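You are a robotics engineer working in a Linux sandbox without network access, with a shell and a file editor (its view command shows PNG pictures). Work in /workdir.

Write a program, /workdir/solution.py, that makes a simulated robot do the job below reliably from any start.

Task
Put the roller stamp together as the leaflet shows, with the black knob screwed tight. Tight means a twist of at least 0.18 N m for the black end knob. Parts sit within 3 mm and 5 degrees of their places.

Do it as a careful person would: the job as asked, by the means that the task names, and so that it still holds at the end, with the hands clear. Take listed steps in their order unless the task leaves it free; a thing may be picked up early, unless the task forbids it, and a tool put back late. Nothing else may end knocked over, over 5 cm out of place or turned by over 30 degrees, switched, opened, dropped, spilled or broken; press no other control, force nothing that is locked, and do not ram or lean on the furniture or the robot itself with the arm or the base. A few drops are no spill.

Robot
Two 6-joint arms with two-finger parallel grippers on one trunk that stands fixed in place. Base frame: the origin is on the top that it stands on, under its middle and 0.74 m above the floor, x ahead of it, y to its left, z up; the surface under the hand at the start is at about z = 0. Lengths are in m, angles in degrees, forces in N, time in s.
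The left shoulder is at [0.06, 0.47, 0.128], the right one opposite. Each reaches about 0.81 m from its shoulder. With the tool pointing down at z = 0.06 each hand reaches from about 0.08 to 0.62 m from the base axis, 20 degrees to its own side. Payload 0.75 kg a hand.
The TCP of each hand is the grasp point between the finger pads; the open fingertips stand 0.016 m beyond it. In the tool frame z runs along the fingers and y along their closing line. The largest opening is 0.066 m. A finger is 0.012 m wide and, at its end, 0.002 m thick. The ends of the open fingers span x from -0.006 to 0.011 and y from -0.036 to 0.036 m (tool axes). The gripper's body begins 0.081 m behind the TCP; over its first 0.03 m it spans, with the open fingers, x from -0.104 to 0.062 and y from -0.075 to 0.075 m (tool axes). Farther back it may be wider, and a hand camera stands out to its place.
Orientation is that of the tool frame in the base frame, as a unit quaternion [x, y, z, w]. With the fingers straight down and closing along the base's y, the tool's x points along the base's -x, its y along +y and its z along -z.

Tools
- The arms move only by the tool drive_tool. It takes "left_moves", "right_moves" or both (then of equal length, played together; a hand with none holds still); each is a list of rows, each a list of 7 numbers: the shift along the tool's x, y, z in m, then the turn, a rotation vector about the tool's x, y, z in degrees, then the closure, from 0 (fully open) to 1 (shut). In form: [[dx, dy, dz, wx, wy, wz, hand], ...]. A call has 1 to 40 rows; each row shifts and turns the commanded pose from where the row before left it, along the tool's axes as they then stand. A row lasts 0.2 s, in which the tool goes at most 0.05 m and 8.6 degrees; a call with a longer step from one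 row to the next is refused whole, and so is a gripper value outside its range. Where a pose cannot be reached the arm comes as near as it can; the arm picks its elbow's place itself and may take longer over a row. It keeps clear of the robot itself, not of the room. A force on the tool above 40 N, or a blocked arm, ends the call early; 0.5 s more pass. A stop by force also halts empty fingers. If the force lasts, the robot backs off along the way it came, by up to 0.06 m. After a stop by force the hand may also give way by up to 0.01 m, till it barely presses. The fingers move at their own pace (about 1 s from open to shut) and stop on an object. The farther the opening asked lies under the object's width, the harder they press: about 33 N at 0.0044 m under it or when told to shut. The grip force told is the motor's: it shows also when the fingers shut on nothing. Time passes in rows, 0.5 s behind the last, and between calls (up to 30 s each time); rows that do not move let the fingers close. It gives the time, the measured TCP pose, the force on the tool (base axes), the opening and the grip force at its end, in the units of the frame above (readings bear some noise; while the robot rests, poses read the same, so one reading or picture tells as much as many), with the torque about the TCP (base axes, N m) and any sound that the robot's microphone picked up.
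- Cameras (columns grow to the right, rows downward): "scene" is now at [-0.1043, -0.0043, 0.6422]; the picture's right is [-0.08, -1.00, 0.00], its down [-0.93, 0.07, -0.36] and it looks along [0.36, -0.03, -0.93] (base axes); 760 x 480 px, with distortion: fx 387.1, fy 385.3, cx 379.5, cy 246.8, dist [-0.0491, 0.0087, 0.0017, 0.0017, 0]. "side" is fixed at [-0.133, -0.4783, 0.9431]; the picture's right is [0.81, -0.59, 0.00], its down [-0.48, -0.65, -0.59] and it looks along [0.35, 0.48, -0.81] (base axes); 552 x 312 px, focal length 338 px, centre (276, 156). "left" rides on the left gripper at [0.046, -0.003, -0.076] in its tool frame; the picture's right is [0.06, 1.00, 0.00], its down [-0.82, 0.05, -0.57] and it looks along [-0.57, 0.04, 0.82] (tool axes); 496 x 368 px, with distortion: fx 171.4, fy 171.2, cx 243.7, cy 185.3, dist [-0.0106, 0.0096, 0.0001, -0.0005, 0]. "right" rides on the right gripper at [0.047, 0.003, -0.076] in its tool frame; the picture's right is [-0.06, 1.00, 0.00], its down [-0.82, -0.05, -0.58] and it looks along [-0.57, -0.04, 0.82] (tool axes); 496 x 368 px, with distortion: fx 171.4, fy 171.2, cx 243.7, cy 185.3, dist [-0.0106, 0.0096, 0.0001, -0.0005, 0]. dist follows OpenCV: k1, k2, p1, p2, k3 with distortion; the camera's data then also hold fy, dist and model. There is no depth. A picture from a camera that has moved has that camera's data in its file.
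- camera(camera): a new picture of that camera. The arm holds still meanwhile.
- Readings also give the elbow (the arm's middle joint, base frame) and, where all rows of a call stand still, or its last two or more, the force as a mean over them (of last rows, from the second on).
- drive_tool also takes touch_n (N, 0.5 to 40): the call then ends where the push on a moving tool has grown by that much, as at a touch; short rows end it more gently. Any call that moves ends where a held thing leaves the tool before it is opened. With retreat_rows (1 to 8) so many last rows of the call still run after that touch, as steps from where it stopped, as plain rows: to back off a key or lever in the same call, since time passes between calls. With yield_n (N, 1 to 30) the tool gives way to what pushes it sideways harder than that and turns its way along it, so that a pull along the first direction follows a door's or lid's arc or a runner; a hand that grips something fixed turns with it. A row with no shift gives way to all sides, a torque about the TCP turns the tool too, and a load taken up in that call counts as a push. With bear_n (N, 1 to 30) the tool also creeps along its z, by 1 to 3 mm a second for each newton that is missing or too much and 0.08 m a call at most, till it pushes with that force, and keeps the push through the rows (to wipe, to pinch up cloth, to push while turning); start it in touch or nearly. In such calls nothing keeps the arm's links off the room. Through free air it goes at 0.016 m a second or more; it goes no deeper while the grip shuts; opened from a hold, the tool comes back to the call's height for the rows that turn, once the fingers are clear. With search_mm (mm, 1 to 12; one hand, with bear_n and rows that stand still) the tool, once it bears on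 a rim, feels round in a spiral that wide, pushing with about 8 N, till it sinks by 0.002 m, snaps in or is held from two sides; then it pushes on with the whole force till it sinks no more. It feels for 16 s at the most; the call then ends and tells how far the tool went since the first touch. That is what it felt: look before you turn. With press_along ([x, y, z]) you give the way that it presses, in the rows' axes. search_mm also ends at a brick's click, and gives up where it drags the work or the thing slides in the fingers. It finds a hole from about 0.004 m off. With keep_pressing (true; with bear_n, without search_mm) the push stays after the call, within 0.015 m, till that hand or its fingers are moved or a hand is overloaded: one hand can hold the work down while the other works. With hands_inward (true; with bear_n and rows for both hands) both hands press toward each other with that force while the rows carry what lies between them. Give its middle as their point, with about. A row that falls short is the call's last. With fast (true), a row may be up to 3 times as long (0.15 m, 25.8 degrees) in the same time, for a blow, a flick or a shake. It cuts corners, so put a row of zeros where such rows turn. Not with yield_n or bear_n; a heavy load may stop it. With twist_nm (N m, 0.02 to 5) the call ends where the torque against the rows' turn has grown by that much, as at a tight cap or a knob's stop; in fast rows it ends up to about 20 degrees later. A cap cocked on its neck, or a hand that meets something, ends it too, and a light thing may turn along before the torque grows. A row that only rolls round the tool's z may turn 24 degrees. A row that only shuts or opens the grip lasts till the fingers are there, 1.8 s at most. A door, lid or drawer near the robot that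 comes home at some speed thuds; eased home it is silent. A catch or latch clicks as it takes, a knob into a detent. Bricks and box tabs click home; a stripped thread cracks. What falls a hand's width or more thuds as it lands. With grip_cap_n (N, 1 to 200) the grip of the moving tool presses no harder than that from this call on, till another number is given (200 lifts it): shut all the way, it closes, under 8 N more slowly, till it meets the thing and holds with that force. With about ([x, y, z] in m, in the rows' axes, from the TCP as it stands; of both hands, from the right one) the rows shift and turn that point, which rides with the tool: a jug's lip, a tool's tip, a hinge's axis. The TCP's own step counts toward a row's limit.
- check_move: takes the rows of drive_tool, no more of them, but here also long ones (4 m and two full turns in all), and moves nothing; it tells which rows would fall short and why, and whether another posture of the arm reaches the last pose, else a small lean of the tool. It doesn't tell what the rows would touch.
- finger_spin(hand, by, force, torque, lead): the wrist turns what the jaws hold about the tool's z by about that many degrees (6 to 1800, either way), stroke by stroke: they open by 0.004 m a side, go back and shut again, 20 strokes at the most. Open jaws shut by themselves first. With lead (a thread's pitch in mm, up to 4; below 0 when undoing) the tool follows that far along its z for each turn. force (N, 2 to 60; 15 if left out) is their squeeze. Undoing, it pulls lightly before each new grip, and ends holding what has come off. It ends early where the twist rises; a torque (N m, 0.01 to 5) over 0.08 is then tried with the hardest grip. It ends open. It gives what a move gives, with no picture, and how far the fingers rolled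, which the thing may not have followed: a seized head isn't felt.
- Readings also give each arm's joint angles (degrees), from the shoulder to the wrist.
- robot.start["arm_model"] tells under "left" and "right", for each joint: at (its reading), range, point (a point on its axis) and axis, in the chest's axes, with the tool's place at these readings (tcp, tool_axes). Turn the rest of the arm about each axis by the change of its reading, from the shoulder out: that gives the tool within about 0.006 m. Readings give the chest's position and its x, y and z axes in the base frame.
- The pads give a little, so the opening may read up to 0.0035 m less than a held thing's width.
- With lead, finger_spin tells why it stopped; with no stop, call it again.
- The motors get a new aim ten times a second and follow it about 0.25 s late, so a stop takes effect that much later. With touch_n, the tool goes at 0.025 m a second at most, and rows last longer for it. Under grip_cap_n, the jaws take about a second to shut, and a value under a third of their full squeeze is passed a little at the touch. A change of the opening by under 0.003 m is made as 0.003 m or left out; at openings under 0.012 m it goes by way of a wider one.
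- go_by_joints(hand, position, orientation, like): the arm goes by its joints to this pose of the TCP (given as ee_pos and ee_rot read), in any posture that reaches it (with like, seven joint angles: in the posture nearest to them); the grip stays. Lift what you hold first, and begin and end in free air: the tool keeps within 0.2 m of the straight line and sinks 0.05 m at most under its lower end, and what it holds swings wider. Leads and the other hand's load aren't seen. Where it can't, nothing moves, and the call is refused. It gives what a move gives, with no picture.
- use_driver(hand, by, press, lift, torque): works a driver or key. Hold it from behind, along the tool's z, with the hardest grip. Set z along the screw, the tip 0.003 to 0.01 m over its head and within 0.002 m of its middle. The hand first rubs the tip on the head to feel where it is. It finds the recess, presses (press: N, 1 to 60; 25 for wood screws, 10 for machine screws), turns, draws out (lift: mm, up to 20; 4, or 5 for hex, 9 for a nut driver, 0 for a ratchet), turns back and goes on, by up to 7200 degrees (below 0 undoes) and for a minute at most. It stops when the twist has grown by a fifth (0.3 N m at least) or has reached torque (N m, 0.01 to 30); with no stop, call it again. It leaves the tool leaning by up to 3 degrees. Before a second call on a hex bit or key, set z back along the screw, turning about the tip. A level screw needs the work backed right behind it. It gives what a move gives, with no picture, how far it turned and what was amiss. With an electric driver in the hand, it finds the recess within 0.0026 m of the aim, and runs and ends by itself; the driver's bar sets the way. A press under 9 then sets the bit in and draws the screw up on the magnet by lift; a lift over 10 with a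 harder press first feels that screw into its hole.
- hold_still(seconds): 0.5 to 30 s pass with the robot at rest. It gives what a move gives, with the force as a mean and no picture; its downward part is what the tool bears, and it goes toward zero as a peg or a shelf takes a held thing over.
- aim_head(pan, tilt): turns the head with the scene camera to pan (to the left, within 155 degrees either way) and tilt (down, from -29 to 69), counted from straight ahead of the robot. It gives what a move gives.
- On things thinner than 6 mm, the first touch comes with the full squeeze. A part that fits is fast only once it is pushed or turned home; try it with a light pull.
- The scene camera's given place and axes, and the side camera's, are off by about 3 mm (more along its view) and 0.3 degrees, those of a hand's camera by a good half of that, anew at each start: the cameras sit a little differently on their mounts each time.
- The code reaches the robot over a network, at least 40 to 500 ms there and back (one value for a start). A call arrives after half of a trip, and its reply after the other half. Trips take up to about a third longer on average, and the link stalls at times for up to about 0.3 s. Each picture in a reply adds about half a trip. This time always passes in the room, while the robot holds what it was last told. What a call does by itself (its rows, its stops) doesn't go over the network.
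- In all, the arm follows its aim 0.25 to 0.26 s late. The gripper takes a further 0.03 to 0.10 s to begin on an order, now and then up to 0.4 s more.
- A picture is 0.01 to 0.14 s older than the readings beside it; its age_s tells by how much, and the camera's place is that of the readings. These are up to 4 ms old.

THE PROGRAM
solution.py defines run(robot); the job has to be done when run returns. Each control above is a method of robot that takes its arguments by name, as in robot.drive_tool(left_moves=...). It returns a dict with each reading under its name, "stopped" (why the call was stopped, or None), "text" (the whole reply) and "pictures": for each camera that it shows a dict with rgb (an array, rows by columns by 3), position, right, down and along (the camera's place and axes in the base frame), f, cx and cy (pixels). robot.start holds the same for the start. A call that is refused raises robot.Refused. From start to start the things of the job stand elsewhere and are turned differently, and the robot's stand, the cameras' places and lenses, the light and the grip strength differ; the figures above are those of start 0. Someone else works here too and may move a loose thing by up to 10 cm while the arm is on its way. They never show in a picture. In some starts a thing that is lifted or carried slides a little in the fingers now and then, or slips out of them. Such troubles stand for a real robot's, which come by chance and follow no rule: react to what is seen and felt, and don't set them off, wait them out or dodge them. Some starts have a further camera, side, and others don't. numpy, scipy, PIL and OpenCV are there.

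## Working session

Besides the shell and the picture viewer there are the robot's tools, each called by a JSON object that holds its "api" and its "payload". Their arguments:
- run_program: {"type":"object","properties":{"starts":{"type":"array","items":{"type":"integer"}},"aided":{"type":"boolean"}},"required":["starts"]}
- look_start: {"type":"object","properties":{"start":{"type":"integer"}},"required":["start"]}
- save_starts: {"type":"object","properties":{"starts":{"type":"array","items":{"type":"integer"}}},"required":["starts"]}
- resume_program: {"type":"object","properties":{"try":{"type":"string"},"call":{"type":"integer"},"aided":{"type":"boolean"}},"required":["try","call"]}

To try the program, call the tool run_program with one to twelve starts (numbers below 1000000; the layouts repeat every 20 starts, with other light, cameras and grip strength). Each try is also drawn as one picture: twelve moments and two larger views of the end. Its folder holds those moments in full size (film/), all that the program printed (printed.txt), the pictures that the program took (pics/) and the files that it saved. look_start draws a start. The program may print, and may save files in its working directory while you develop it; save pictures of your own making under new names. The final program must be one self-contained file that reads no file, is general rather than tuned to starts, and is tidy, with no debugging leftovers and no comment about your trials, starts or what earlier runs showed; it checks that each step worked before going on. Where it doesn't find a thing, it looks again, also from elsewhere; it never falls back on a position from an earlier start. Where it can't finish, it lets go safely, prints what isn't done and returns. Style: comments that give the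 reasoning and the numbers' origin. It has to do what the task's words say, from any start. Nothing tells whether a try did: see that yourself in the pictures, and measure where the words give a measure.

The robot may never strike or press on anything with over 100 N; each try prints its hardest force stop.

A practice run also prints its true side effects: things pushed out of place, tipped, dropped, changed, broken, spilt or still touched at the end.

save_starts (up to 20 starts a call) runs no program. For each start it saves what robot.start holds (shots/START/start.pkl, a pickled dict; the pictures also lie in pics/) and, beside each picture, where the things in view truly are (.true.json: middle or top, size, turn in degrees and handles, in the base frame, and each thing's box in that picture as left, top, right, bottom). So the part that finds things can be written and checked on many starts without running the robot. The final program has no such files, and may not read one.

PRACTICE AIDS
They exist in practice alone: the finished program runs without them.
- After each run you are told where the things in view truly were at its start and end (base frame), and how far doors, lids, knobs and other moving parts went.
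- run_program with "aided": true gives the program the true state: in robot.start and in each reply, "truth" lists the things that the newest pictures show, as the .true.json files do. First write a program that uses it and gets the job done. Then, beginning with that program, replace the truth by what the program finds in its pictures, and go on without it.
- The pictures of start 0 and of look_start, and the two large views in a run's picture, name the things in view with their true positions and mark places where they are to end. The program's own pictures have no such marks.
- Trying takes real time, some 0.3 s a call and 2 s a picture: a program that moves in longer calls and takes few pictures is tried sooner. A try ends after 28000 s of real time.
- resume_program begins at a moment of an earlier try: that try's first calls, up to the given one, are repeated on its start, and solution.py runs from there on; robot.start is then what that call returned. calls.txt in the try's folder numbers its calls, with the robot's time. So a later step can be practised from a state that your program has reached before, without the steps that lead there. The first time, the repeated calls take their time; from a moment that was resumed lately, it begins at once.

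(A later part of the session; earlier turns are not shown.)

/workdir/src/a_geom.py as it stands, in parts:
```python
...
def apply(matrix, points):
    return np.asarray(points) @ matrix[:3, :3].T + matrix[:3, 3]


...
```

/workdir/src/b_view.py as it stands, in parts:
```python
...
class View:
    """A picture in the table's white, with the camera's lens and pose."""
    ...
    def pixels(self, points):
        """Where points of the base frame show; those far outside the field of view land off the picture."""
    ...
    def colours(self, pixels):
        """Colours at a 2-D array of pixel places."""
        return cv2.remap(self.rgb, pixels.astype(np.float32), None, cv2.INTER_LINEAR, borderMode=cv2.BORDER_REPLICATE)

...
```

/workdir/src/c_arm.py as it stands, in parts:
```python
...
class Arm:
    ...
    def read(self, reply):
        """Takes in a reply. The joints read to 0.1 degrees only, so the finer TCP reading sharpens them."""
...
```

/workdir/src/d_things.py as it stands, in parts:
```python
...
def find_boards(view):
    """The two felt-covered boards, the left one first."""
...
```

```bash
cd /workdir; cat dev/off.py dev/dbg.py dev/mont.py dev/t7.py; cat dev/t4.py; ls runs shots/0 shots/0/pics; cat solution.py | head -150
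```

```text
LOG=[]
exec(''.join(open(f'/workdir/src/{n}.py').read() for n in('a_geom','b_view','c_arm'))+open('/workdir/dev/dbg.py').read())
class Mock:
    def __init__(s,start): s.start=start
    def camera(s,camera): return {'pictures':{camera:s.pic}}
def view_of(arm,l):
    arm.read(l[3]);arm.robot.pic=l[2];return arm.look()
def board_shape(h=86):
    p=Prism(-h,h,h,(0.01,0.01),0,9,pitch=5)
    return Shape(lambda eye:p.edges(eye,TOP),FELT)
def sighting(view,shape,fit,index):
    points,across,way,offsets,strength=match_edges(view,shape,fit.pose,1.5)
    good=(strength>0.25)&(np.abs(offsets)<0.7)
    return view.joints,index,apply(inv(fit.pose),points[good])[::2],unit(across[good][::2])@view.pose[:3,:3]
def calib(st,h=86,show=False):
    log,ml,start=pickle.load(open(f'/workdir/runs/005_start{st}/log.pkl','rb'))
    truth={t['name']:t for t in start['truth']}
    boards=[upright([*truth[n]['centre'][:2],0],truth[n]['yaw']*DEG) for n in('wheel board','spacer board')]
    robot=Mock(start);arms={};ims=[];B=board_shape(h)
    for side in('left','right'):
        a=arms[side]=Arm(robot,side);a.boards=boards;S=[]
        own=side=='right'
        L=[l for l in log if l[1]==side];L=[l for l in L if l[0]=='board']+[l for l in L if l[0] not in('board','step')]
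        for i,l in enumerate(L):
            v=view_of(a,l)
            for k in((int(own),) if i<3 else (0,1)):
                if i<3: f=Fit([v],B,a.boards[k],[20*MM]*3+[4*DEG]*3,(25,18,12,8,5,3,2,1.5))
                else: f=Fit([v],B,a.boards[k],[5*MM]*3+[1*DEG]*3,(8,5,3,2,1.5))
                good=f.score>0.18 and f.count>25
                if show: print(side,l[0],k,round(f.score,2),f.count,(gap(a.boards[k],f.pose)/np.r_[[MM]*3,[DEG]*3]))
                if good: S.append(sighting(v,B,f,k))
                if i<3: ims.append(overlay(v,B,f.pose,180,1))
            if i in(0,2,8,len(L)-1):
                t=time.time();e=a.calibrate(S,boards)
                if show or i>10: print(st,side,len(S),'off',a.offset/DEG,'sag',a.sag/DEG,'err',round(e/DEG,3),[gap(b,c)[[0,1,5]]/[MM,MM,DEG] for b,c in zip(boards,a.boards)],round(time.time()-t,2))
    if show: mont(ims,'/workdir/tmp/a.png',3)
    return arms,log,start
if __name__=='__main__':
    calib(1,show=True)
    for h in(84.5,85,85.5):
        print(h)
        for st in(6,8,9): calib(st,h)
import pickle,sys,glob,json,time
sys.path.insert(0,'/workdir/dev')
from mont import mont
np.set_printoptions(precision=2, suppress=True, linewidth=170)
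def overlay(view,shape,T,size=70,k=3,matches=None,centre=None,text=None):
    P,a=shape.outline(apply(inv(T),view.eye)); px=view.pixels(apply(T,P))
    c=np.round(view.pixels(T[:3,3]) if centre is None else centre).astype(int)
    im=np.clip(view.rgb*200,0,255).astype(np.uint8)[:,:,::-1]
    M=np.array([[k,0,k*(size-c[0])],[0,k,k*(size-c[1])]],float)
    im=cv2.warpAffine(im,M,(2*size*k,2*size*k),flags=cv2.INTER_CUBIC)
    for p,s in zip(px,view.shows(px)):
        cv2.circle(im,tuple(np.round((p*k+M[:,2])*16).astype(int).tolist()),14,(255,60,0) if s else (0,0,255),-1,cv2.LINE_AA,4)
    if text: cv2.putText(im,text,(3,14),0,0.45,(255,0,255),1)
    return im
import sys, cv2, numpy as np
def mont(files, out, cols=3, scale=1.0, crop=None):
    ims=[]
    for f in files:
        im=cv2.imread(f) if isinstance(f,str) else f
        if crop: im=im[crop[1]:crop[3],crop[0]:crop[2]]
        im=cv2.resize(im,None,fx=scale,fy=scale,interpolation=cv2.INTER_CUBIC if scale>1 else cv2.INTER_AREA)
        if isinstance(f,str): cv2.putText(im,f.split('/')[-1][:-4],(3,12),0,0.4,(255,0,255),1)
        ims.append(im)
    h=max(i.shape[0] for i in ims); w=max(i.shape[1] for i in ims)
    rows=(len(ims)+cols-1)//cols
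    M=np.zeros((rows*h,cols*w,3),np.uint8)
    for k,i in enumerate(ims): M[k//cols*h:k//cols*h+i.shape[0],k%cols*w:k%cols*w+i.shape[1]]=i
    cv2.imwrite(out,M)
if __name__=='__main__':
    import argparse
    ap=argparse.ArgumentParser(); ap.add_argument('files',nargs='+'); ap.add_argument('-o',default='/workdir/tmp/a.png'); ap.add_argument('-c',type=int,default=3); ap.add_argument('-s',type=float,default=1); ap.add_argument('--crop',type=int,nargs=4)
    a=ap.parse_args(); mont(a.files,a.o,a.c,a.s,a.crop)
LOG=[];DEBUG={}
exec(''.join(open(f'/workdir/src/{n}.py').read() for n in('a_geom','b_view','c_arm','d_things'))+open('/workdir/dev/dbg.py').read())
P=[make_ring('teal dot wheel',TEAL,22.9,12),make_ring('yellow star wheel',YELLOW,22.9,12),make_ring('pink heart wheel',PINK,22.9,12),make_ring('white spacer',WHITE,14.1,8),make_plate(),make_knob()]
body=make_body();ims=[]
for s in range(20):
    t0=time.time()
    st=pickle.load(open(f'shots/{s}/start.pkl','rb'));th=json.load(open(f'shots/{s}/pics/000_scene.true.json'))['things']
    v=View(st['pictures']['scene'])
    B=find_boards(v);L=find_leaflet(v)
    def ground(h):
        g=(GRID[...,0]>0.02)
        for c,r in(((0,0),0.07),((0.06,0.47),0.1),((0.06,-0.47),0.1)): g&=norm(GRID[...,:2]-c,axis=-1)>r
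        if L is not None:
            l=apply(inv(L),GRID);g&=~((l[...,0]>-0.01)&(np.abs(l[...,1])<0.22+0.25*l[...,0]))
        return g
    G=ground(0);b=find_body(v,body,G)
    tb=[t for t in th if 'body' in t['name']][0];T=upright([*tb['centre'][:2],0],tb['yaw']*DEG)@shift(X*0.047)
    print(s,'boards',len(B),'leaflet',None if L is None else (L[:2,3].round(3).tolist(),round(heading(L[:3,0])/DEG)),'body',None if b is None else gap(T,b)[[0,1,5]]/[MM,MM,DEG])
    for so in body.solids: v.paint(v.covered,apply(b,so.corners),2)
    o=''
    for p in P:
        F=find_part(v,p,G);tr=[t for t in th if t['name'].endswith(p.name)]
        o+=f' {p.name[:4]}{DEBUG[p.name]} {[round(min(norm(f[:2,3]-t["centre"][:2]) for t in tr)/MM) for f in F]}'
    print('    ',o,round(time.time()-t0,1))
    im=np.clip(from_above(v,0)[0]*200,0,255).astype(np.uint8)[:,:,::-1].copy()
    if L is not None: cv2.polylines(im,[np.round(cells(apply(L,[[0,-.21,0],[0,.21,0]]))).astype(np.int32)],False,(255,0,0))
    for bd in B:
        for c in cells(apply(bd,BOARD.rim[::3])): cv2.circle(im,tuple(np.round(c).astype(int).tolist()),0,(0,0,255))
    ims.append(im[400:30:-1,730:100:-1].copy())
mont(ims,'tmp/a.png',4,0.75)
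exec(open('/workdir/dev/off.py').read().split("if __name__")[0])
def mk(d):
    v=View.__new__(View);v.__dict__=d;return v
DATA=[(st,tr,[(t,s,mk(d)) for t,s,d in vs],B) for st,tr,vs,B in pickle.load(open('tmp/views.pkl','rb'))]
def disc(g,mat,h):
    a,b=cylinder(g[0],-h/2,h/2),cylinder(g[1],-h/2,h/2)
    return Shape(lambda e:joined(a.edges(e,TOP),hollow(b.edges(e,TOP))),mat)
def plate(g):
    a=Prism(-g[0],g[0],g[1],(0.5,0.5),-2.5,2.5);b=cylinder(g[2],-2.5,2.5,g[3]);c=cylinder(g[4],-2.5,2.5,g[5])
    return Shape(lambda e:joined(a.edges(e,TOP),hollow(b.edges(e,TOP)),hollow(c.edges(e,TOP))),RED)
def refine(insts,shape,g,its=5,gs=None):
    """insts: list of [views,pose,arg]"""
    g=np.array(g,float)
    for it in range(its):
        H=np.eye(len(g))*1e-2;b=np.zeros(len(g))
        for I in insts:
            V,T,arg,prior,spread=I;S=shape(g,arg)
            f=Fit(V,S,prior,spread,(3,2,1.5) ,start=T);I[1]=f.pose;rows=[]
            for i,v in enumerate(V):
                P,a,way,off,s=match_edges(v,S,f.pose,1.5,f.extras[i,:2])
                if not len(P): continue
                Pl=apply(inv(f.pose),P);al=a@f.pose[:3,:3];Jg=[]
                for j in range(len(g)):
                    d=np.zeros(len(g));d[j]=0.02
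                    Q,b2=shape(g+d,arg).outline(apply(inv(f.pose),v.eye))
                    k=np.argmin(norm(Q[None]-Pl[:,None],axis=2),1)
                    x=((Q[k]-Pl)*(b2[k]+unit(al))/2).sum(1)*norm(al,axis=1)/0.02
                    Jg.append(np.where(np.abs(x)<1.5*norm(al,axis=1)*MM,x,0))
                own=np.zeros((len(P),len(V),2));own[:,i]=way
                w=np.sqrt(s/(1+(off/0.4)**2)**2)/0.5
                rows.append(np.c_[np.array(Jg).T,a,np.cross(P-f.pose[:3,3],a),own.reshape(len(P),-1),off]*w[:,None])
            A=np.vstack(rows);st_=np.r_[1/np.array(spread),np.tile([1/0.5]*2,len(V))];st_[-2:]=1e3
            Pm=np.c_[np.zeros((len(st_),len(g))),np.diag(st_),-st_*np.r_[gap(prior,f.pose),f.extras[:,:2].ravel()]]
            A=np.vstack([A,Pm]);N=A[:,:-1].T@A[:,:-1];r=A[:,:-1].T@A[:,-1];n=len(g)
            K=N[:n,n:]@inv(N[n:,n:]);H+=N[:n,:n]-K@N[n:,:n];b+=r[:n]-K@r[n:]
        g=g+np.linalg.solve(H,b)
        print(g,'+-',np.sqrt(np.diag(inv(H))))
    return g
def multi(V,S,c,yaws=(0,)):
    best=[]
    for yw in yaws:
        for tl in [np.zeros(3)]+[np.array([np.cos(a),np.sin(a),0])*22*DEG for a in np.arange(6)*60*DEG]:
            best.append(Fit(V,S,upright(c,yw),[8*MM]*3+[25*DEG,25*DEG,10*DEG],start=pose(turn(tl)@turn(Z*yw),c)))
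    return max(best,key=lambda f:f.score)
if __name__=='__main__':
  ims=[]
  for kind in('wheel','spacer','plate'):
    insts=[]
    for st,tr,vs,B in DATA:
        seen={}
        for t in tr:
            if not t['name'].endswith(kind): continue
            k=seen[t['name']]=seen.get(t['name'],-1)+1
            V=[v for tag,s,v in vs if tag==t['name']][3*k:3*k+3]
            mat=dict(teal=TEAL,yellow=YELLOW,pink=PINK,white=WHITE,side=RED)[t['name'].split()[0]]
            shape,g={'wheel':(lambda g,m:disc(g,m,12),[21.5,5.8]),'spacer':(lambda g,m:disc(g,m,8),[14,5.8]),'plate':(lambda g,m:plate(g),[44,16,3.3,25,3,-32])}[kind]
            f=multi(V,shape(g,mat),np.array(t['centre']),t['yaw']*DEG+np.array([0,np.pi] if kind=='plate' else [0]))
            print(st,t['name'],'%.2f'%f.score,(f.pose[:3,3]-t['centre'])/MM,'tilt %.1f'%(angle_between(f.pose[:3,2],Z)/DEG),t['tilt'],'yaw',round(heading(f.pose[:3,0])/DEG),t['yaw'],f.extras[:2,:2].ravel())
            insts.append([V,f.pose,mat,f.pose,[8*MM]*3+[25*DEG]*3])
    g=refine(insts,shape,g)
    ims+=[overlay(I[0][-1],shape(g,I[2]),I[1],70,2) for I in insts]
  mont(ims,'tmp/a.png',6)
runs:
002_start3
003_start5
004_start13
005_start1
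005_start6
005_start8
005_start9
006_start1

shots/0:
pics
start.pkl

shots/0/pics:
000_left.json
000_left.png
000_left.true.json
000_right.json
000_right.png
000_right.true.json
000_scene.json
000_scene.png
000_scene.true.json
000_side.json
000_side.png
000_side.true.json
import numpy as np, cv2, pickle, time
from scipy.spatial.transform import Rotation as Rot
np.set_printoptions(precision=2, suppress=True, linewidth=160)
inv=np.linalg.inv
def pose(R=np.eye(3),p=(0,0,0)):
    T=np.eye(4);T[:3,:3]=R;T[:3,3]=p;return T
def down(yaw, lean=0.0):
    return Rot.from_euler('z', yaw, degrees=True).as_matrix() @ np.diag([-1.0, 1.0, -1.0]) @ Rot.from_euler('y', lean, degrees=True).as_matrix()
def rotvec(R): return Rot.from_matrix(R).as_rotvec()
def rotmat(v): return cv2.Rodrigues(np.asarray(v,float))[0]
REAL=[0,1,3,4,5,6]
class Arm:
    def __init__(s,robot,side):
        s.r,s.side=robot,side
        st=robot.start;m=st['arm_model'][side]
        C=np.array(st['chest axes']).T; c=np.array(st['chest position'])
        s.q0=np.radians(np.array(m['at'])[REAL])
        s.pt=np.array(m['point'])[REAL]@C.T+c
        s.ax=np.array(m['axis'])[REAL]@C.T
        s.ax/=np.linalg.norm(s.ax,axis=1)[:,None]
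        s.T0=pose(Rot.from_matrix(C@np.array(m['tool_axes']).T).as_matrix(),C@np.array(m['tcp'])+c)
        s.band=np.radians([0.25,0.55,0.4,0.25,0.15,0.35])
        s.lag=np.zeros(6); s.grip=0.0; s.log=[]
        s.read(st)
    def read(s,r):
        s.last=r
        s.T=pose(Rot.from_quat(r[s.side+'_ee_rot']).as_matrix(),r[s.side+'_ee_pos'])
        q=np.radians(np.array(r[s.side+'_joint angles'])[REAL])
        T,J=s.fk(q,True)
        W=np.r_[[1/0.00005]*3,[1/0.0007]*3]
        e=np.r_[s.T[:3,3]-T[:3,3],rotvec(s.T[:3,:3]@T[:3,:3].T)]
        s.q=q+np.linalg.lstsq(np.vstack([J*W[:,None],np.eye(6)/0.0005]),np.r_[e*W,np.zeros(6)],rcond=None)[0]
        s.T=s.fk(s.q)
    def fk(s,q,jac=False):
        R=np.eye(3);t=np.zeros(3);A=[];P=[]
        for a,p,d in zip(s.ax,s.pt,q-s.q0):
            A.append(R@a);P.append(R@p+t)
            Q=rotmat(a*d)
            t=t+R@(p-Q@p);R=R@Q
        T=pose(R,t)@s.T0
        if not jac: return T
        A=np.array(A)
        return T,np.vstack([np.cross(A,T[:3,3]-np.array(P)).T,A.T])
    def ik(s,G,q):
        q=q.copy()
        for i in range(30):
            T,J=s.fk(q,True)
            e=np.r_[G[:3,3]-T[:3,3],rotvec(G[:3,:3]@T[:3,:3].T)]
            if np.abs(e).max()<1e-6: return q
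            q+=np.clip(np.linalg.solve(J.T@J+1e-6*np.eye(6),J.T@e),-0.3,0.3)
        return None
    def move(s,G,step=0.03,astep=7.0,still=0,**k):
        A=s.T;rv=rotvec(A[:3,:3].T@G[:3,:3])
        n=int(max(1,np.ceil(np.linalg.norm(G[:3,3]-A[:3,3])/step),np.ceil(np.degrees(np.linalg.norm(rv))/astep)))
        q=s.q;lag=s.lag.copy();aim=s.fk(q+lag);rows=[];qa0=q+lag
        for i in range(1,n+1):
            q1=s.ik(pose(A[:3,:3]@rotmat(rv*i/n),A[:3,3]+(G[:3,3]-A[:3,3])*i/n),q)
            if q1 is None: print('unreachable');return False
            lag=np.clip(lag+(q1-q)*20,-s.band,s.band);q=q1
            nxt=s.fk(q+lag);D=inv(aim)@nxt;aim=nxt
            w=np.degrees(rotvec(D[:3,:3]))
            if np.linalg.norm(w)>8.5 or np.linalg.norm(D[:3,3])>0.049:
                H=rotmat(np.radians(w)/2)
                rows+=[[*D[:3,3]/2,*w/2,s.grip],[*(H.T@D[:3,3]/2),*w/2,s.grip]]
            else: rows.append([*D[:3,3],*w,s.grip])
        rows+=[[0]*6+[s.grip]]*still
        qb=s.q
        for i in range(0,len(rows),40):
            r=s.r.drive_tool(**{s.side+'_moves':[[float(v) for v in r] for r in rows[i:i+40]]},**k)
        s.read(r)
        s.log.append(dict(qb=qb,qg=q,q=s.q,da=q+lag-qa0,lag0=s.lag,lag1=lag,G=G,T=s.T,F=r[s.side+'_ft_force'],M=r[s.side+'_torque']))
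        s.lag=np.clip(q+lag-s.q,-s.band,s.band)
        if r['stopped']: print('STOP',r['stopped'])
        return True
    def fingers(s,g,rows=1,**k):
        s.grip=g
        r=s.r.drive_tool(**{s.side+'_moves':[[0,0,0,0,0,0,g]]*rows},**k);s.read(r);return r
def run(robot):
    log=[]
    L,R=Arm(robot,'left'),Arm(robot,'right')
    def snap(a,tag,cam=None):
        cam=cam or a.side
        r=robot.camera(camera=cam)
        log.append((tag,cam,r['pictures'][cam],{k:v for k,v in a.last.items() if k not in('pictures','text','truth')}))
    for a,sg in((L,1),(R,-1)):
        a.move(pose(down(0),[0.42,0.45*sg,0.06]))
        for g in (0,0.2,0.4,0.6,0.8,1.0,0.5,0):
            r=a.fingers(g,2); snap(a,'open'); print(g,r[a.side+'_gripper_width'])
        a.move(pose(down(0),[0.35,0.4*sg,0.2]))
    # look at the right gripper with the left camera
    R.move(pose(down(45),[0.22,-0.08,0.12]))
    L.move(pose(down(-70,-35),[0.18,0.1,0.2]))
    for yw in (0,20,60,110,150):
        R.move(pose(down(yw),[0.22,-0.08,0.12])); snap(R,'side','left')
    R.fingers(0.6,2); snap(R,'side','left')
    R.move(pose(down(110),[0.22,-0.08,0.12])); snap(R,'side','left')
    R.move(pose(down(20),[0.22,-0.08,0.12])); snap(R,'side','left')
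    print(R.last['text'])
    pickle.dump((log,{k:v for k,v in robot.start.items() if k!='pictures'}),open('log.pkl','wb'))
```

View /workdir/start0/pics/000_scene.png

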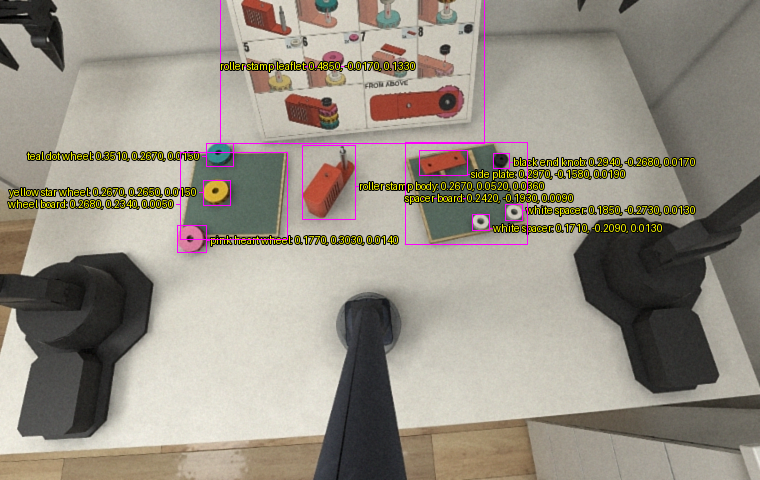

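```bash
cd /workdir; python dev/t7.py 2>&1 | tail -45; python - <<'E'
import json
for s in range(20):
    th=json.load(open(f'shots/{s}/pics/000_scene.true.json'))['things']
    print(s,' | '.join(f"{t['name'].split()[-1][:3] if 'wheel' not in t['name'] else t['name'][:3]} {t['centre'][0]*1000:.0f},{t['centre'][1]*1000:.0f},{t['centre'][2]*1000:.0f}"+(f" y{t['yaw']:.0f}" if t['name'].split()[-1] in('body','plate','board') else '')+(f" T{t['tilt']:.0f}" if t.get('tilt',0)>2 else '') for t in th if 'leaf' not in t['name']))
E
```

```text
0 boards 2 leaflet ([0.4, -0.011], 2) body [ 5.09  3.79 -0.67]
      teal[0.94, 0.31, 0.3, 0.27] [9] yell[0.93, 0.3, 0.27, 0.26] [10] pink[0.82, 0.37, 0.29, 0.23] [10, 12] whit[1.59, 1.53, 0.51, 0.43] [5, 5, 435, 213] side[0.91, 0.62, 0.61, 0.39] [7, 23, 20, 39] knob[0.84, 0.52, 0.51, 0.49] [6, 291, 225, 903] 1.4
1 boards 2 leaflet ([0.435, -0.102], 0) body [ 3.79  3.09 -0.02]
      teal[0.88, 0.28, 0.24, 0.19] [4] yell[0.92, 0.27, 0.26, 0.25] [7] pink[0.93, 0.28, 0.27, 0.27] [6] whit[1.6, 1.35, 0.45, 0.39] [5, 5, 135, 583] side[0.93, 0.67, 0.65, 0.44] [4, 23, 16, 42] knob[0.84, 0.51, 0.51, 0.51] [7, 94, 162, 713] 1.3
2 boards 2 leaflet ([0.374, 0.056], -2) body [ 2.98 -0.38  0.25]
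      teal[0.93, 0.33, 0.32, 0.25] [5] yell[0.94, 0.28, 0.27, 0.25] [4] pink[0.91, 0.3, 0.28, 0.27] [6] whit[1.35, 1.34, 0.9, 0.69] [1, 2, 975, 951] side[0.95, 0.68, 0.67, 0.44] [1, 19, 21, 40] knob[0.68, 0.64, 0.51, 0.51] [957, 4, 600, 159] 1.3
3 boards 2 leaflet ([0.369, 0.065], -7) body [ 1.35  0.67 -1.09]
      teal[0.92, 0.31, 0.29, 0.28] [6] yell[0.96, 0.28, 0.26, 0.26] [5] pink[0.94, 0.28, 0.27, 0.26] [5] whit[1.69, 1.3, 0.98, 0.78] [3, 4, 921, 883] side[0.92, 0.71, 0.7, 0.47] [4, 18, 23, 43] knob[0.78, 0.65, 0.54, 0.53] [4, 907, 1011, 988] 1.3
4 boards 2 leaflet ([0.406, -0.037], 0) body [ 0.99  1.23 -0.59]
      teal[0.96, 0.29, 0.28, 0.26] [4] yell[0.83, 0.23, 0.21, 0.18] [1] pink[0.92, 0.3, 0.29, 0.24] [1] whit[1.67, 1.66, 0.73, 0.66] [6, 5, 380, 424] side[0.94, 0.67, 0.66, 0.42] [5, 15, 25, 45] knob[0.99, 0.67, 0.57, 0.56] [6, 360, 341, 898] 1.3
5 boards 2 leaflet ([0.323, -0.075], 1) body [ 5.56 -1.55 -0.16]
      teal[0.88, 0.26, 0.24, 0.21] [5] yell[0.9, 0.3, 0.29, 0.22] [5] pink[0.9, 0.25, 0.25, 0.24] [8] whit[1.51, 1.39, 0.93, 0.68] [4, 3, 1019, 1043] side[0.87, 0.69, 0.66, 0.45] [4, 17, 23, 36] knob[0.96, 0.69, 0.52, 0.52] [3, 862, 257, 306] 1.3
6 boards 2 leaflet ([0.428, 0.064], -2) body [-0.63  2.96  0.26]
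      teal[0.95, 0.3, 0.3, 0.24] [3] yell[0.95, 0.27, 0.27, 0.27] [4] pink[0.91, 0.29, 0.29, 0.26] [4] whit[1.54, 1.03, 0.43, 0.43] [4, 6, 217, 334] side[0.86, 0.62, 0.61, 0.41] [11, 28, 13, 48] knob[0.99, 0.52, 0.52, 0.51] [13, 744, 105, 175] 1.3
7 boards 2 leaflet ([0.405, 0.009], -1) body [-1.08  0.49  0.3 ]
      teal[0.94, 0.28, 0.27, 0.25] [4] yell[0.96, 0.28, 0.26, 0.26] [3] pink[0.92, 0.26, 0.25, 0.24] [2] whit[1.62, 1.6, 0.86, 0.46] [4, 3, 838, 344] side[0.91, 0.63, 0.62, 0.41] [3, 17, 22, 37] knob[0.65, 0.55, 0.54, 0.51] [3, 317, 954, 684] 1.3
8 boards 2 leaflet ([0.414, -0.014], 4) body [ 1.48 -0.38  0.92]
      teal[0.97, 0.3, 0.29, 0.29] [4] yell[0.9, 0.28, 0.26, 0.24] [5] pink[0.9, 0.28, 0.28, 0.27] [5] whit[1.59, 1.52, 0.74, 0.66] [3, 2, 969, 981] side[0.92, 0.68, 0.67, 0.44] [2, 19, 22, 39] knob[0.79, 0.69, 0.54, 0.51] [6, 824, 498, 568] 1.3
9 boards 2 leaflet ([0.381, 0.148], -2) body [ 5.06  0.29 -0.12]
      teal[0.92, 0.32, 0.28, 0.26] [6] yell[0.92, 0.29, 0.28, 0.27] [7] pink[0.93, 0.27, 0.26, 0.26] [5] whit[1.58, 1.52, 0.48, 0.45] [4, 7, 102, 77] side[0.84, 0.72, 0.63, 0.49] [6, 14, 25, 34] knob[0.63, 0.52, 0.5, 0.5] [9, 394, 627, 296] 1.3
10 boards 2 leaflet ([0.357, 0.012], -1) body [ 1.83  1.22 -0.08]
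      teal[0.97, 0.29, 0.27, 0.27] [4] yell[0.93, 0.3, 0.27, 0.26] [5] pink[0.88, 0.35, 0.29, 0.25] [4] whit[1.61, 1.37, 0.84, 0.77] [2, 3, 977, 955] side[0.93, 0.67, 0.66, 0.43] [4, 22, 17, 37] knob[0.85, 0.76, 0.64, 0.56] [4, 947, 751, 597] 1.3
11 boards 2 leaflet ([0.418, -0.033], -1) body [1.71 2.2  0.55]
      teal[0.94, 0.31, 0.29, 0.25] [1] yell[0.89, 0.27, 0.26, 0.25] [3] pink[0.93, 0.29, 0.29, 0.27] [4] whit[1.6, 0.75, 0.63, 0.58] [3, 851, 516, 461] side[0.8, 0.59, 0.58, 0.38] [3, 22, 18, 42] knob[0.85, 0.6, 0.59, 0.53] [4, 884, 912, 977] 1.2
12 boards 2 leaflet ([0.376, 0.036], -1) body [ 1.04 -1.47 -0.54]
      teal[0.97, 0.31, 0.28, 0.27] [4] yell[0.92, 0.29, 0.29, 0.26] [6] pink[0.95, 0.3, 0.28, 0.27] [5] whit[1.53, 1.48, 0.66, 0.65] [1, 3, 380, 549] side[0.94, 0.68, 0.64, 0.43] [2, 19, 22, 39] knob[0.88, 0.63, 0.52, 0.51] [5, 476, 613, 175] 1.3
13 boards 2 leaflet ([0.381, -0.155], -1) body [-0.69  7.51  1.52]
      teal[0.95, 0.31, 0.3, 0.27] [9] yell[0.88, 0.26, 0.25, 0.2] [9] pink[0.93, 0.28, 0.27, 0.27] [9] whit[1.72, 1.49, 0.79, 0.74] [7, 5, 393, 334] side[0.85, 0.8, 0.64, 0.56] [9, 13, 28, 33] knob[0.87, 0.68, 0.65, 0.53] [4, 382, 441, 411] 1.2
14 boards 2 leaflet ([0.296, -0.001], 2) body [-2.56 -5.59 -0.64]
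      teal[0.93, 0.29, 0.27, 0.26] [6] yell[0.88, 0.28, 0.26, 0.24] [7] pink[0.95, 0.25, 0.25, 0.24] [6] whit[1.31, 0.87, 0.41, 0.4] [1, 2, 531, 98] side[0.93, 0.61, 0.61, 0.4] [7, 13, 27, 32] knob[0.65, 0.6, 0.51, 0.51] [844, 5, 150, 625] 1.2
15 boards 2 leaflet ([0.385, -0.092], -1) body [ 4.01 -2.4   0.11]
      teal[0.96, 0.3, 0.28, 0.28] [6] yell[0.91, 0.28, 0.26, 0.25] [6] pink[0.91, 0.27, 0.27, 0.26] [5] whit[1.72, 1.57, 1.21, 0.62] [5, 4, 615, 873] side[0.93, 0.66, 0.65, 0.41] [7, 25, 16, 36] knob[0.82, 0.7, 0.64, 0.62] [6, 535, 600, 634] 1.2
16 boards 2 leaflet ([0.438, 0.038], -1) body [ 1.67  2.85 -1.14]
      teal[0.95, 0.32, 0.29, 0.28] [4] yell[0.92, 0.27, 0.26, 0.25] [2] pink[0.88, 0.3, 0.26, 0.25] [4] whit[1.66, 1.02, 0.8, 0.75] [8, 105, 7, 106] side[0.84, 0.57, 0.55, 0.37] [8, 20, 22, 42] knob[0.66, 0.52, 0.52, 0.51] [7, 368, 100, 324] 1.2
17 boards 2 leaflet ([0.369, -0.049], 0) body [-0.12 -3.7  -0.91]
      teal[0.95, 0.3, 0.27, 0.26] [4] yell[0.96, 0.27, 0.26, 0.23] [6] pink[0.94, 0.29, 0.27, 0.26] [4] whit[1.59, 0.46, 0.37, 0.37] [5, 139, 389, 259] side[0.88, 0.69, 0.66, 0.46] [5, 25, 16, 45] knob[0.68, 0.6, 0.54, 0.52] [13, 904, 7, 264] 1.2
18 boards 2 leaflet ([0.418, 0.066], -4) body [1.92 0.   0.26]
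      teal[0.94, 0.3, 0.3, 0.3] [2] yell[0.89, 0.26, 0.26, 0.2] [2] pink[0.91, 0.31, 0.3, 0.29] [3] whit[1.57, 1.21, 0.49, 0.46] [3, 8, 24, 449] side[0.97, 0.66, 0.64, 0.44] [2, 20, 21, 39] knob[0.67, 0.52, 0.52, 0.52] [5, 294, 129, 191] 1.2
19 boards 2 leaflet ([0.377, 0.046], 2) body [ 0.63  3.99 -0.22]
      teal[0.92, 0.31, 0.31, 0.27] [7] yell[0.92, 0.3, 0.26, 0.25] [7] pink[0.92, 0.29, 0.28, 0.26] [7] whit[1.61, 0.69, 0.66, 0.57] [6, 431, 6, 372] side[0.86, 0.73, 0.68, 0.49] [5, 16, 24, 36] knob[0.97, 0.61, 0.6, 0.52] [6, 565, 534, 90] 1.2
0 bod 267,52,36 y-32 | tea 351,267,15 | spa 171,-209,13 | yel 267,265,15 | spa 185,-273,13 | pin 177,303,14 T20 | pla 297,-158,19 y108 T10 | kno 294,-268,17 | whe 268,234,5 y-94 | boa 242,-193,9 y-82
1 bod 187,54,36 y-142 | tea 203,326,14 T20 | spa 274,-160,10 T28 | yel 337,296,15 | spa 297,-254,13 | pin 217,189,15 | pla 201,-217,12 y59 | kno 181,-332,17 | boa 254,-256,9 y-94 | whe 262,225,5 y-95
2 bod 186,35,36 y102 | tea 219,206,14 T21 | spa 242,-281,13 | yel 293,232,15 | spa 118,-271,13 | pin 185,336,15 | pla 193,-141,12 y-144 | kno 154,-226,17 | whe 216,302,5 y-78 | boa 205,-193,9 y-97
3 bod 163,-46,36 y-125 | tea 240,143,15 | spa 210,-210,13 | yel 165,263,15 | spa 268,-371,13 | pin 139,178,15 | pla 116,-270,10 y-51 T12 | kno 214,-309,17 | boa 214,-286,9 y-86 | whe 224,194,5 y-88
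4 bod 246,-53,36 y-19 | tea 208,317,15 | spa 340,-178,13 | yel 362,213,12 T17 | spa 343,-230,13 | pin 209,135,12 T17 | pla 199,-191,12 y108 | kno 355,-301,12 T90 | boa 268,-220,9 y-107 | whe 263,231,5 y-95
5 bod 163,24,36 y29 | tea 253,254,13 T20 | spa 169,-327,13 | yel 181,174,13 T21 | spa 80,-299,11 T31 | pin 228,321,15 | pla 164,-152,12 y94 | kno 248,-169,12 T90 | whe 154,266,5 y-82 | boa 160,-241,9 y-71
6 bod 281,-18,36 y-40 | tea 184,145,14 T23 | spa 324,-322,9 T23 | yel 193,305,15 | spa 260,-264,13 | pin 323,246,15 | pla 338,-171,8 y-83 T19 | kno 196,-363,8 T180 | boa 243,-231,9 y-83 | whe 241,233,5 y-96
7 bod 215,48,36 y-26 | tea 335,200,15 | spa 219,-334,13 | yel 189,164,15 | spa 281,-194,13 | pin 167,316,15 | pla 341,-246,19 y-92 T10 | kno 269,-290,17 | whe 257,256,5 y-82 | boa 274,-262,9 y-98
8 bod 227,-37,36 y105 | tea 193,314,15 | spa 258,-302,13 | yel 337,161,15 | spa 168,-298,10 T27 | pin 258,170,15 | pla 249,-237,12 y-165 | kno 302,-154,17 | whe 264,228,5 y-94 | boa 266,-235,9 y-91
9 bod 211,-6,36 y4 | tea 200,205,15 | spa 307,-282,13 | yel 152,315,15 | spa 304,-123,13 | pin 127,214,15 | pla 237,-106,10 y-89 T10 | kno 211,-222,17 | boa 241,-206,9 y-88 | whe 207,262,5 y-87
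10 bod 175,-20,36 y-40 | tea 124,285,15 | spa 228,-285,13 | yel 272,223,15 | spa 155,-329,13 | pin 266,145,13 T20 | pla 265,-172,20 y58 | kno 130,-213,17 | whe 216,232,5 y-77 | boa 213,-224,9 y-71
11 bod 262,17,36 y-8 | tea 357,204,12 T16 | spa 350,-217,11 T35 | yel 307,306,15 | spa 209,-269,13 | pin 253,221,15 | pla 281,-203,17 y79 T20 | kno 284,-333,17 | boa 262,-254,9 y-79 | whe 247,283,5 y-77
12 bod 137,-62,36 y-148 | tea 177,174,15 | spa 173,-288,13 | yel 260,334,15 | spa 203,-194,13 | pin 127,300,15 | pla 246,-177,12 y-116 | kno 154,-208,17 | boa 238,-225,9 y-88 | whe 219,268,5 y-79
13 bod 204,-43,36 y87 | tea 299,145,15 | spa 173,-286,13 | yel 347,262,13 T19 | spa 301,-362,13 | pin 194,147,15 | pla 290,-240,19 y-25 T12 | kno 247,-337,17 | boa 251,-281,9 y-84 | whe 237,197,5 y-100
14 bod 173,8,36 y-71 | tea 168,155,15 | spa 97,-307,13 | yel 112,268,15 | spa 178,-152,11 T34 | pin 70,188,15 | pla 268,-261,10 y170 T9 | kno 180,-254,17 | boa 169,-246,9 y-92 | boa 400,410,689 y-90
15 bod 236,54,36 y51 | tea 282,215,15 | spa 132,-156,13 | yel 183,381,15 | spa 196,-203,13 | pin 136,284,15 | pla 313,-174,16 y-12 T8 | kno 203,-110,17 | boa 231,-150,9 y-60 | whe 222,308,5 y-96
16 bod 270,58,36 y51 | tea 183,258,15 | spa 235,-181,13 | yel 271,327,15 | spa 164,-263,12 T40 | pin 196,342,15 | pla 337,-194,14 y-144 T24 | kno 272,-93,12 T90 | whe 268,317,5 y-94 | boa 238,-192,9 y-112
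17 bod 177,-89,36 y-141 | tea 235,106,15 | spa 212,-235,13 | yel 129,89,12 T16 | spa 222,-296,13 | pin 130,203,15 | pla 220,-224,20 y-68 | kno 285,-346,17 | boa 223,-285,9 y-91 | whe 205,190,5 y-90
18 bod 246,-38,36 y-99 | tea 239,334,15 | spa 212,-248,13 | yel 372,316,12 T16 | spa 364,-326,4 | pin 330,213,15 | pla 284,-194,10 y49 T10 | kno 201,-299,17 | boa 237,-286,9 y-100 | whe 261,260,5 y-99
19 bod 170,50,36 y167 | tea 243,225,15 | spa 314,-258,10 T27 | yel 232,333,15 | spa 135,-192,13 | pin 147,299,15 | pla 257,-106,15 y-63 T8 | kno 121,-283,11 T46 | boa 204,-183,9 y-79 | whe 205,248,5 y-87
```

View /workdir/tmp/a.png

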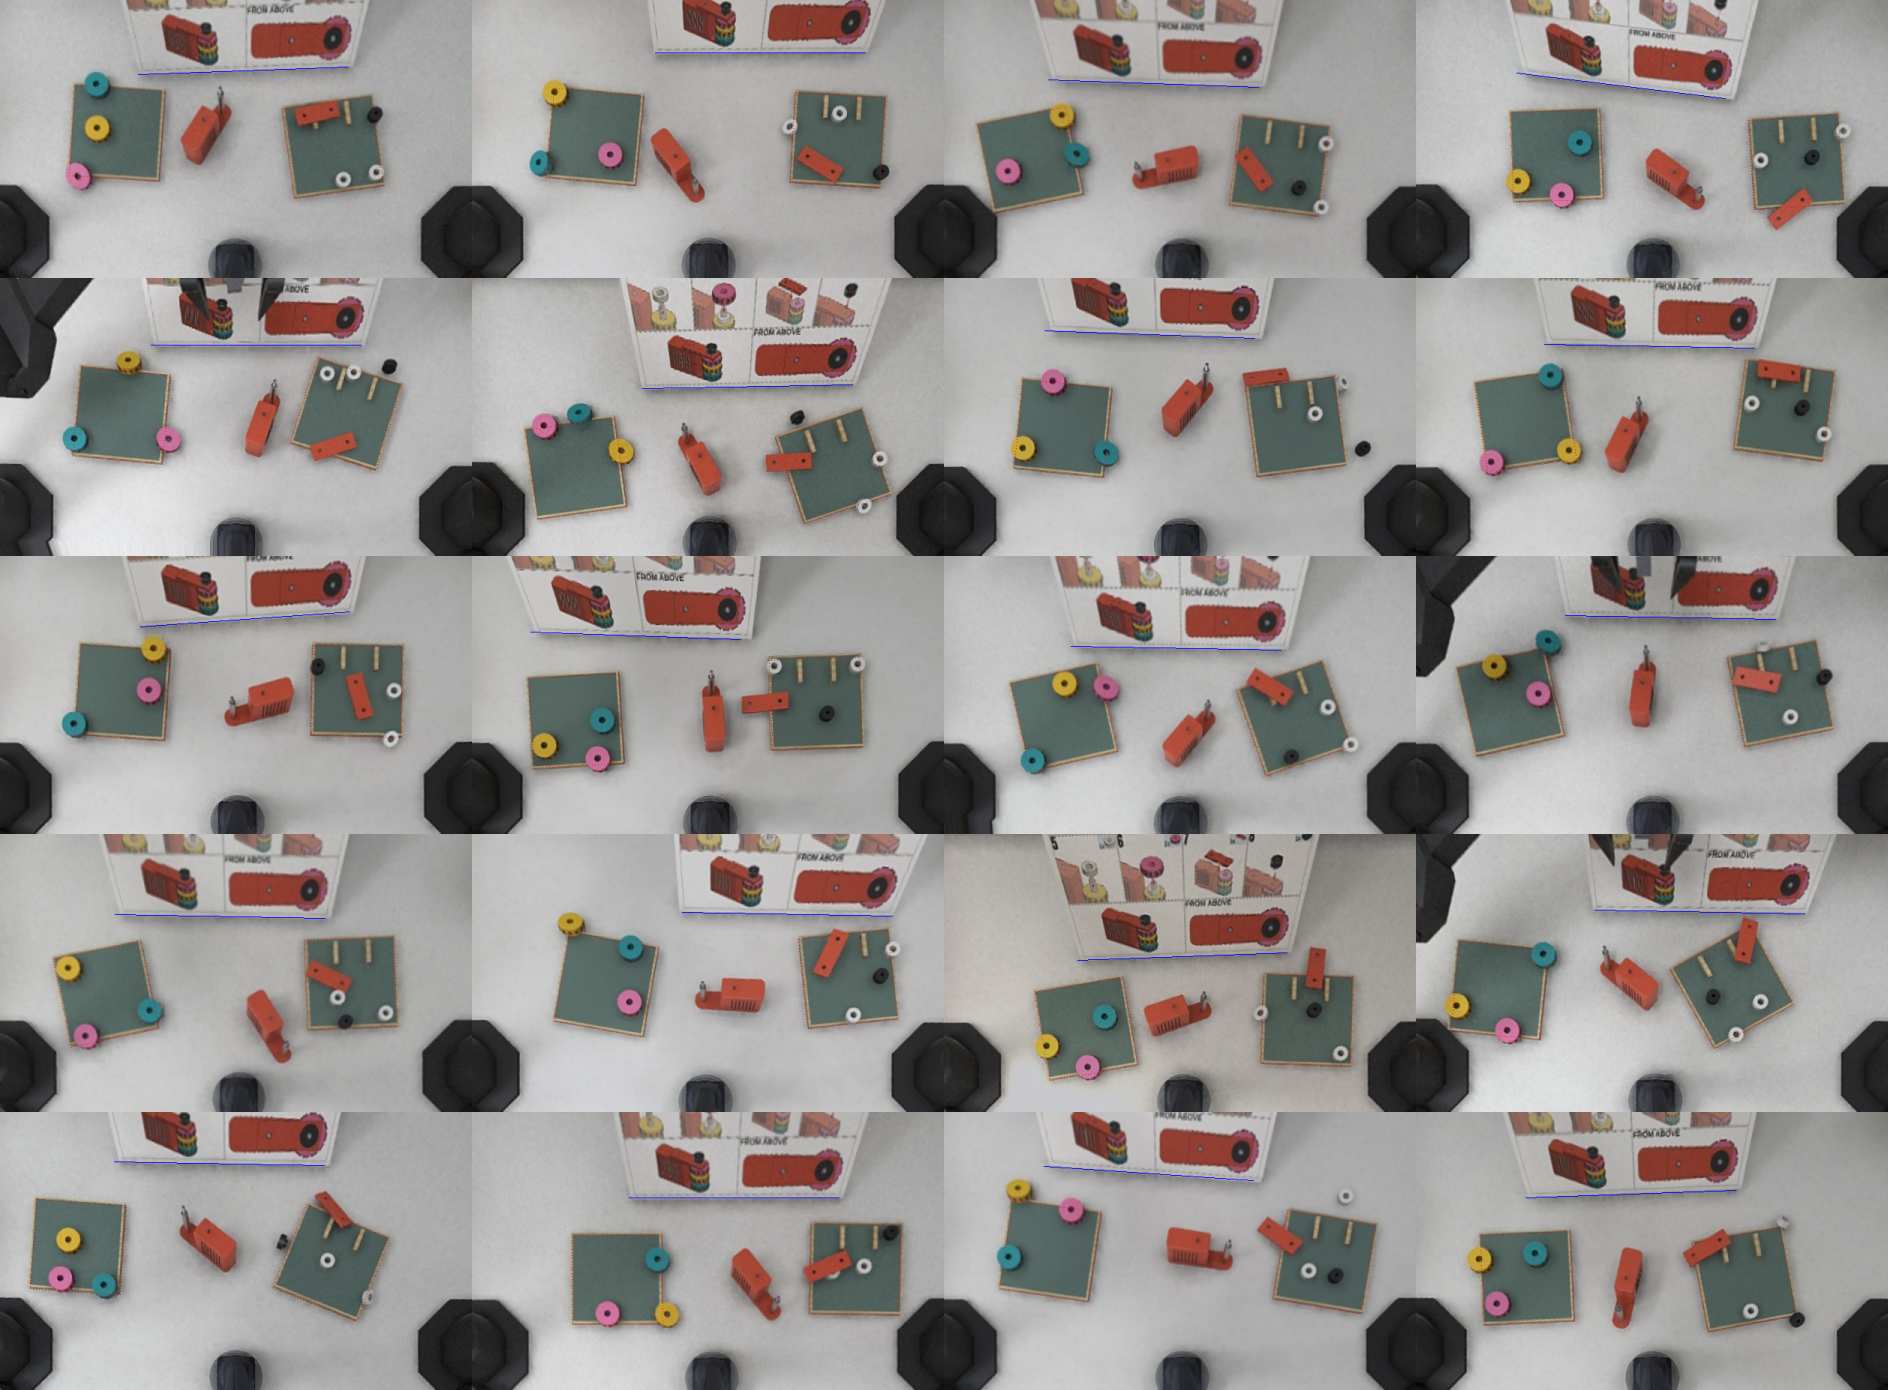

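```bash
cd /workdir; cat dev/e3.py; ls runs/006_start1 runs/006_start1/pics; python dev/mont.py $(ls runs/006_start1/pics/*left.png | tail -8) -c 4 -s 1
```

```text
def run(robot):
    log=[]
    T={}
    for t in robot.start['truth']: T.setdefault(t['name'],[]).append(t)
    b=np.array(T['roller stamp body'][0]['centre']); yaw=T['roller stamp body'][0]['yaw']
    u=np.array([np.cos(np.radians(yaw)),np.sin(np.radians(yaw)),0])
    ax=b+0.046*u
    rng=np.random.default_rng(1)
    arms={}
    for side in ['left','right']:
        a=arms[side]=Arm(robot,side)
        sg=1 if side=='right' else -1
        def go(p,R,**k): return a.move(pose(R,p),**k)
        def snap(tag):
            r=robot.camera(camera=side)
            log.append((tag,side,r['pictures'][side],{k:v for k,v in a.last.items() if k not in('pictures','text','truth')}))
        def view(tag,t,yw,lean,dist,ang=15):
            R=down(yw,lean)
            d=np.array([-np.sin(np.radians(ang)),0,np.cos(np.radians(ang))])
            p=t-R@(np.array([0.046,0,-0.076])+dist*d)
            if go(p,R): snap(tag)
        go([0.2,-0.15*sg,0.2],down(45*sg))
        top=b+[0,0,0.015]
        for yw,lean in ((0,0),(50,0),(100,0),(150,0),(120,-20),(80,-30),(40,-30),(0,-30),(0,10),(120,10)):
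            view('body',top,yw*sg,lean,0.15,10)
        for yw in (140,70,0):
            go([ax[0],ax[1],0.10],down(yw*sg)); snap('body')
        go([ax[0],ax[1],0.11],down(70*sg))
        for i in range(14):
            go(np.array([ax[0],ax[1],0.11])+rng.normal(size=3)*0.003,down(70*sg)@rotmat(rng.normal(size=3)*0.01))
            if i>5: snap('step')
        go([0.2,-0.15*sg,0.16],down(45*sg))
        names=['black end knob','side plate','white spacer'] if side=='right' else ['teal dot wheel','yellow star wheel','pink heart wheel']
        c=np.array(T['spacer board' if side=='right' else 'wheel board'][0]['centre'])
        for yw in (0,50,100):
            view('board',c,yw*sg,0,0.24,12)
        for n in names:
            for t in T[n]:
                c=np.array(t['centre'])
                go([c[0],c[1],0.1],down(20*sg)); snap(n)
                go([c[0],c[1],0.055],down(20*sg)); snap(n)
                view(n,c,90*sg,0,0.125,5)
                go([c[0],c[1],0.1],down(45*sg))
        go([0.25,-0.4*sg,0.2],down(0))
    pickle.dump((log,{k:a.log for k,a in arms.items()},{k:v for k,v in robot.start.items() if k!='pictures'}),open('log.pkl','wb'))
runs/006_start1:
calls.txt
film
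film.png
log.pkl
pics
printed.txt
solution.py

runs/006_start1/pics:
000_left.json
000_left.png
000_right.json
000_right.png
000_scene.json
000_scene.png
000_side.json
000_side.png
003_left.json
003_left.png
006_left.json
006_left.png
008_left.json
008_left.png
010_left.json
010_left.png
013_left.json
013_left.png
015_left.json
015_left.png
017_left.json
017_left.png
020_left.json
020_left.png
025_right.json
025_right.png
027_right.json
027_right.png
029_right.json
029_right.png
032_right.json
032_right.png
034_right.json
034_right.png
036_right.json
036_right.png
039_right.json
039_right.png
041_right.json
041_right.png
048_left.json
048_left.png
050_left.json
050_left.png
052_left.json
052_left.png
055_left.json
055_left.png
057_left.json
057_left.png
060_left.json
060_left.png
062_left.json
062_left.png
065_left.json
065_left.png
```

View /workdir/tmp/a.png

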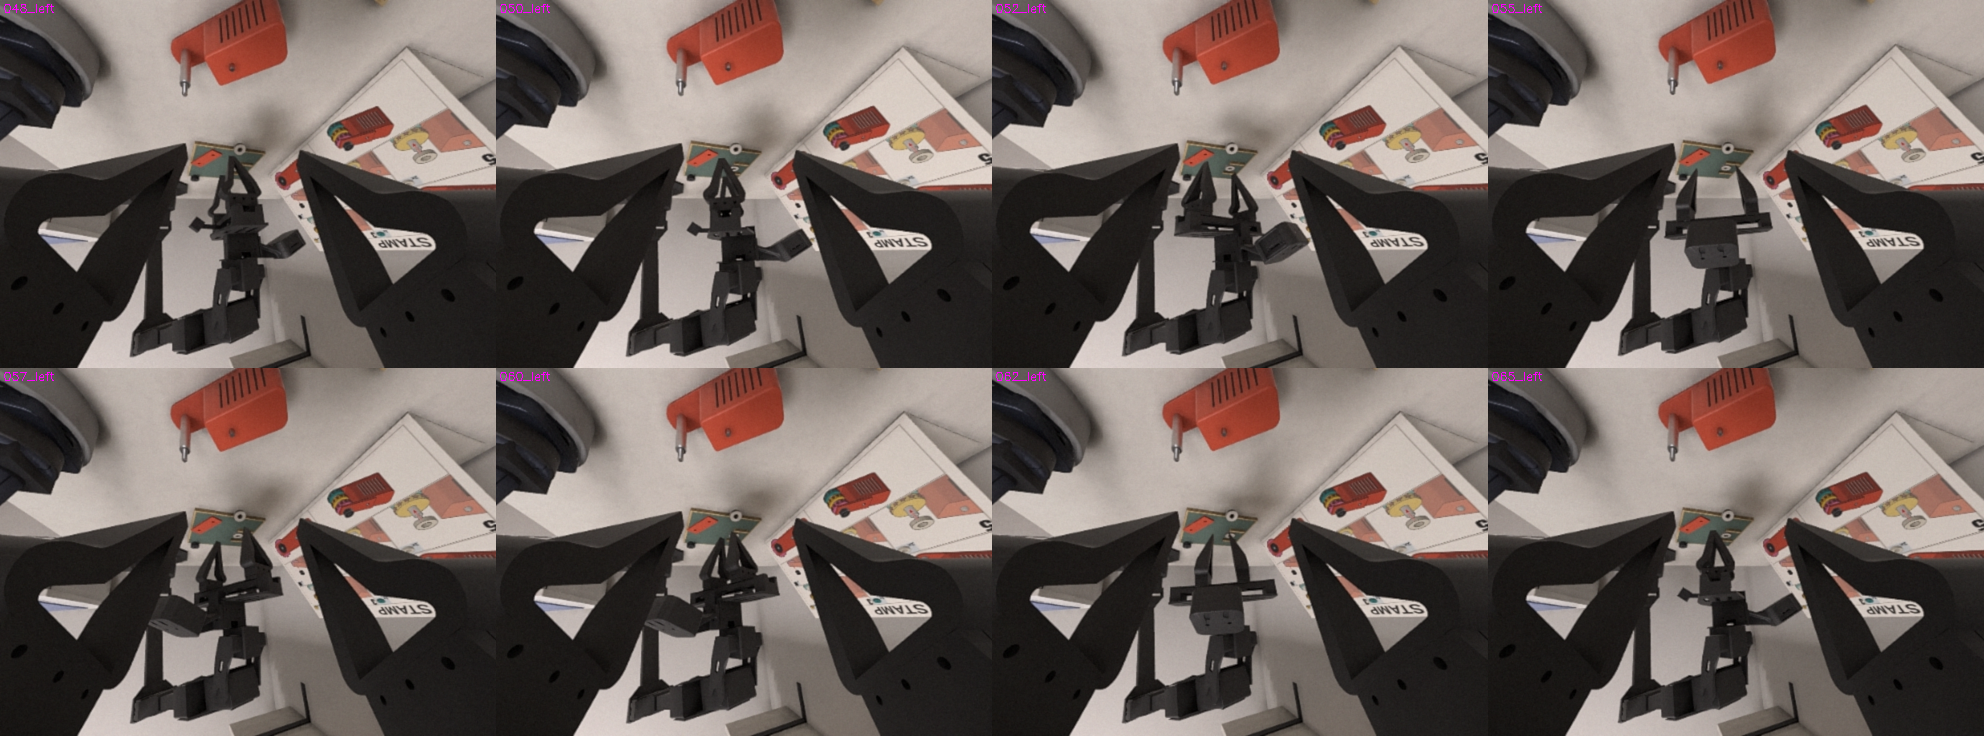

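```bash
cd /workdir; cat > dev/t8.py <<'E'
LOG=[];DEBUG={}
exec(''.join(open(f'/workdir/src/{n}.py').read() for n in('a_geom','b_view','c_arm','d_things'))+open('/workdir/dev/dbg.py').read())
g=np.stack(np.meshgrid(np.arange(100,-100,-0.25),np.arange(100,-100,-0.25),[17.0],indexing='ij'),-1)[:,:,0]*MM
ims=[]
for s in range(20):
    st=pickle.load(open(f'shots/{s}/start.pkl','rb'))
    v=View(st['pictures']['scene']);B=find_boards(v)
    ims.append(v.colours(v.pixels(apply(B[1],g))))
im=np.clip(np.median(ims,0)*250,0,255).astype(np.uint8)[:,:,::-1].copy()
for k in range(0,800,40):
    cv2.line(im,(k,0),(k,8),(0,0,255));cv2.line(im,(0,k),(8,k),(0,0,255));cv2.putText(im,str(100-k//4),(10,k+4),0,0.4,(0,0,255));cv2.putText(im,str(100-k//4),(k-8,20),0,0.4,(0,0,255))
cv2.imwrite('tmp/a.png',im)
E
python dev/t8.py
```

```text
(no output)
```

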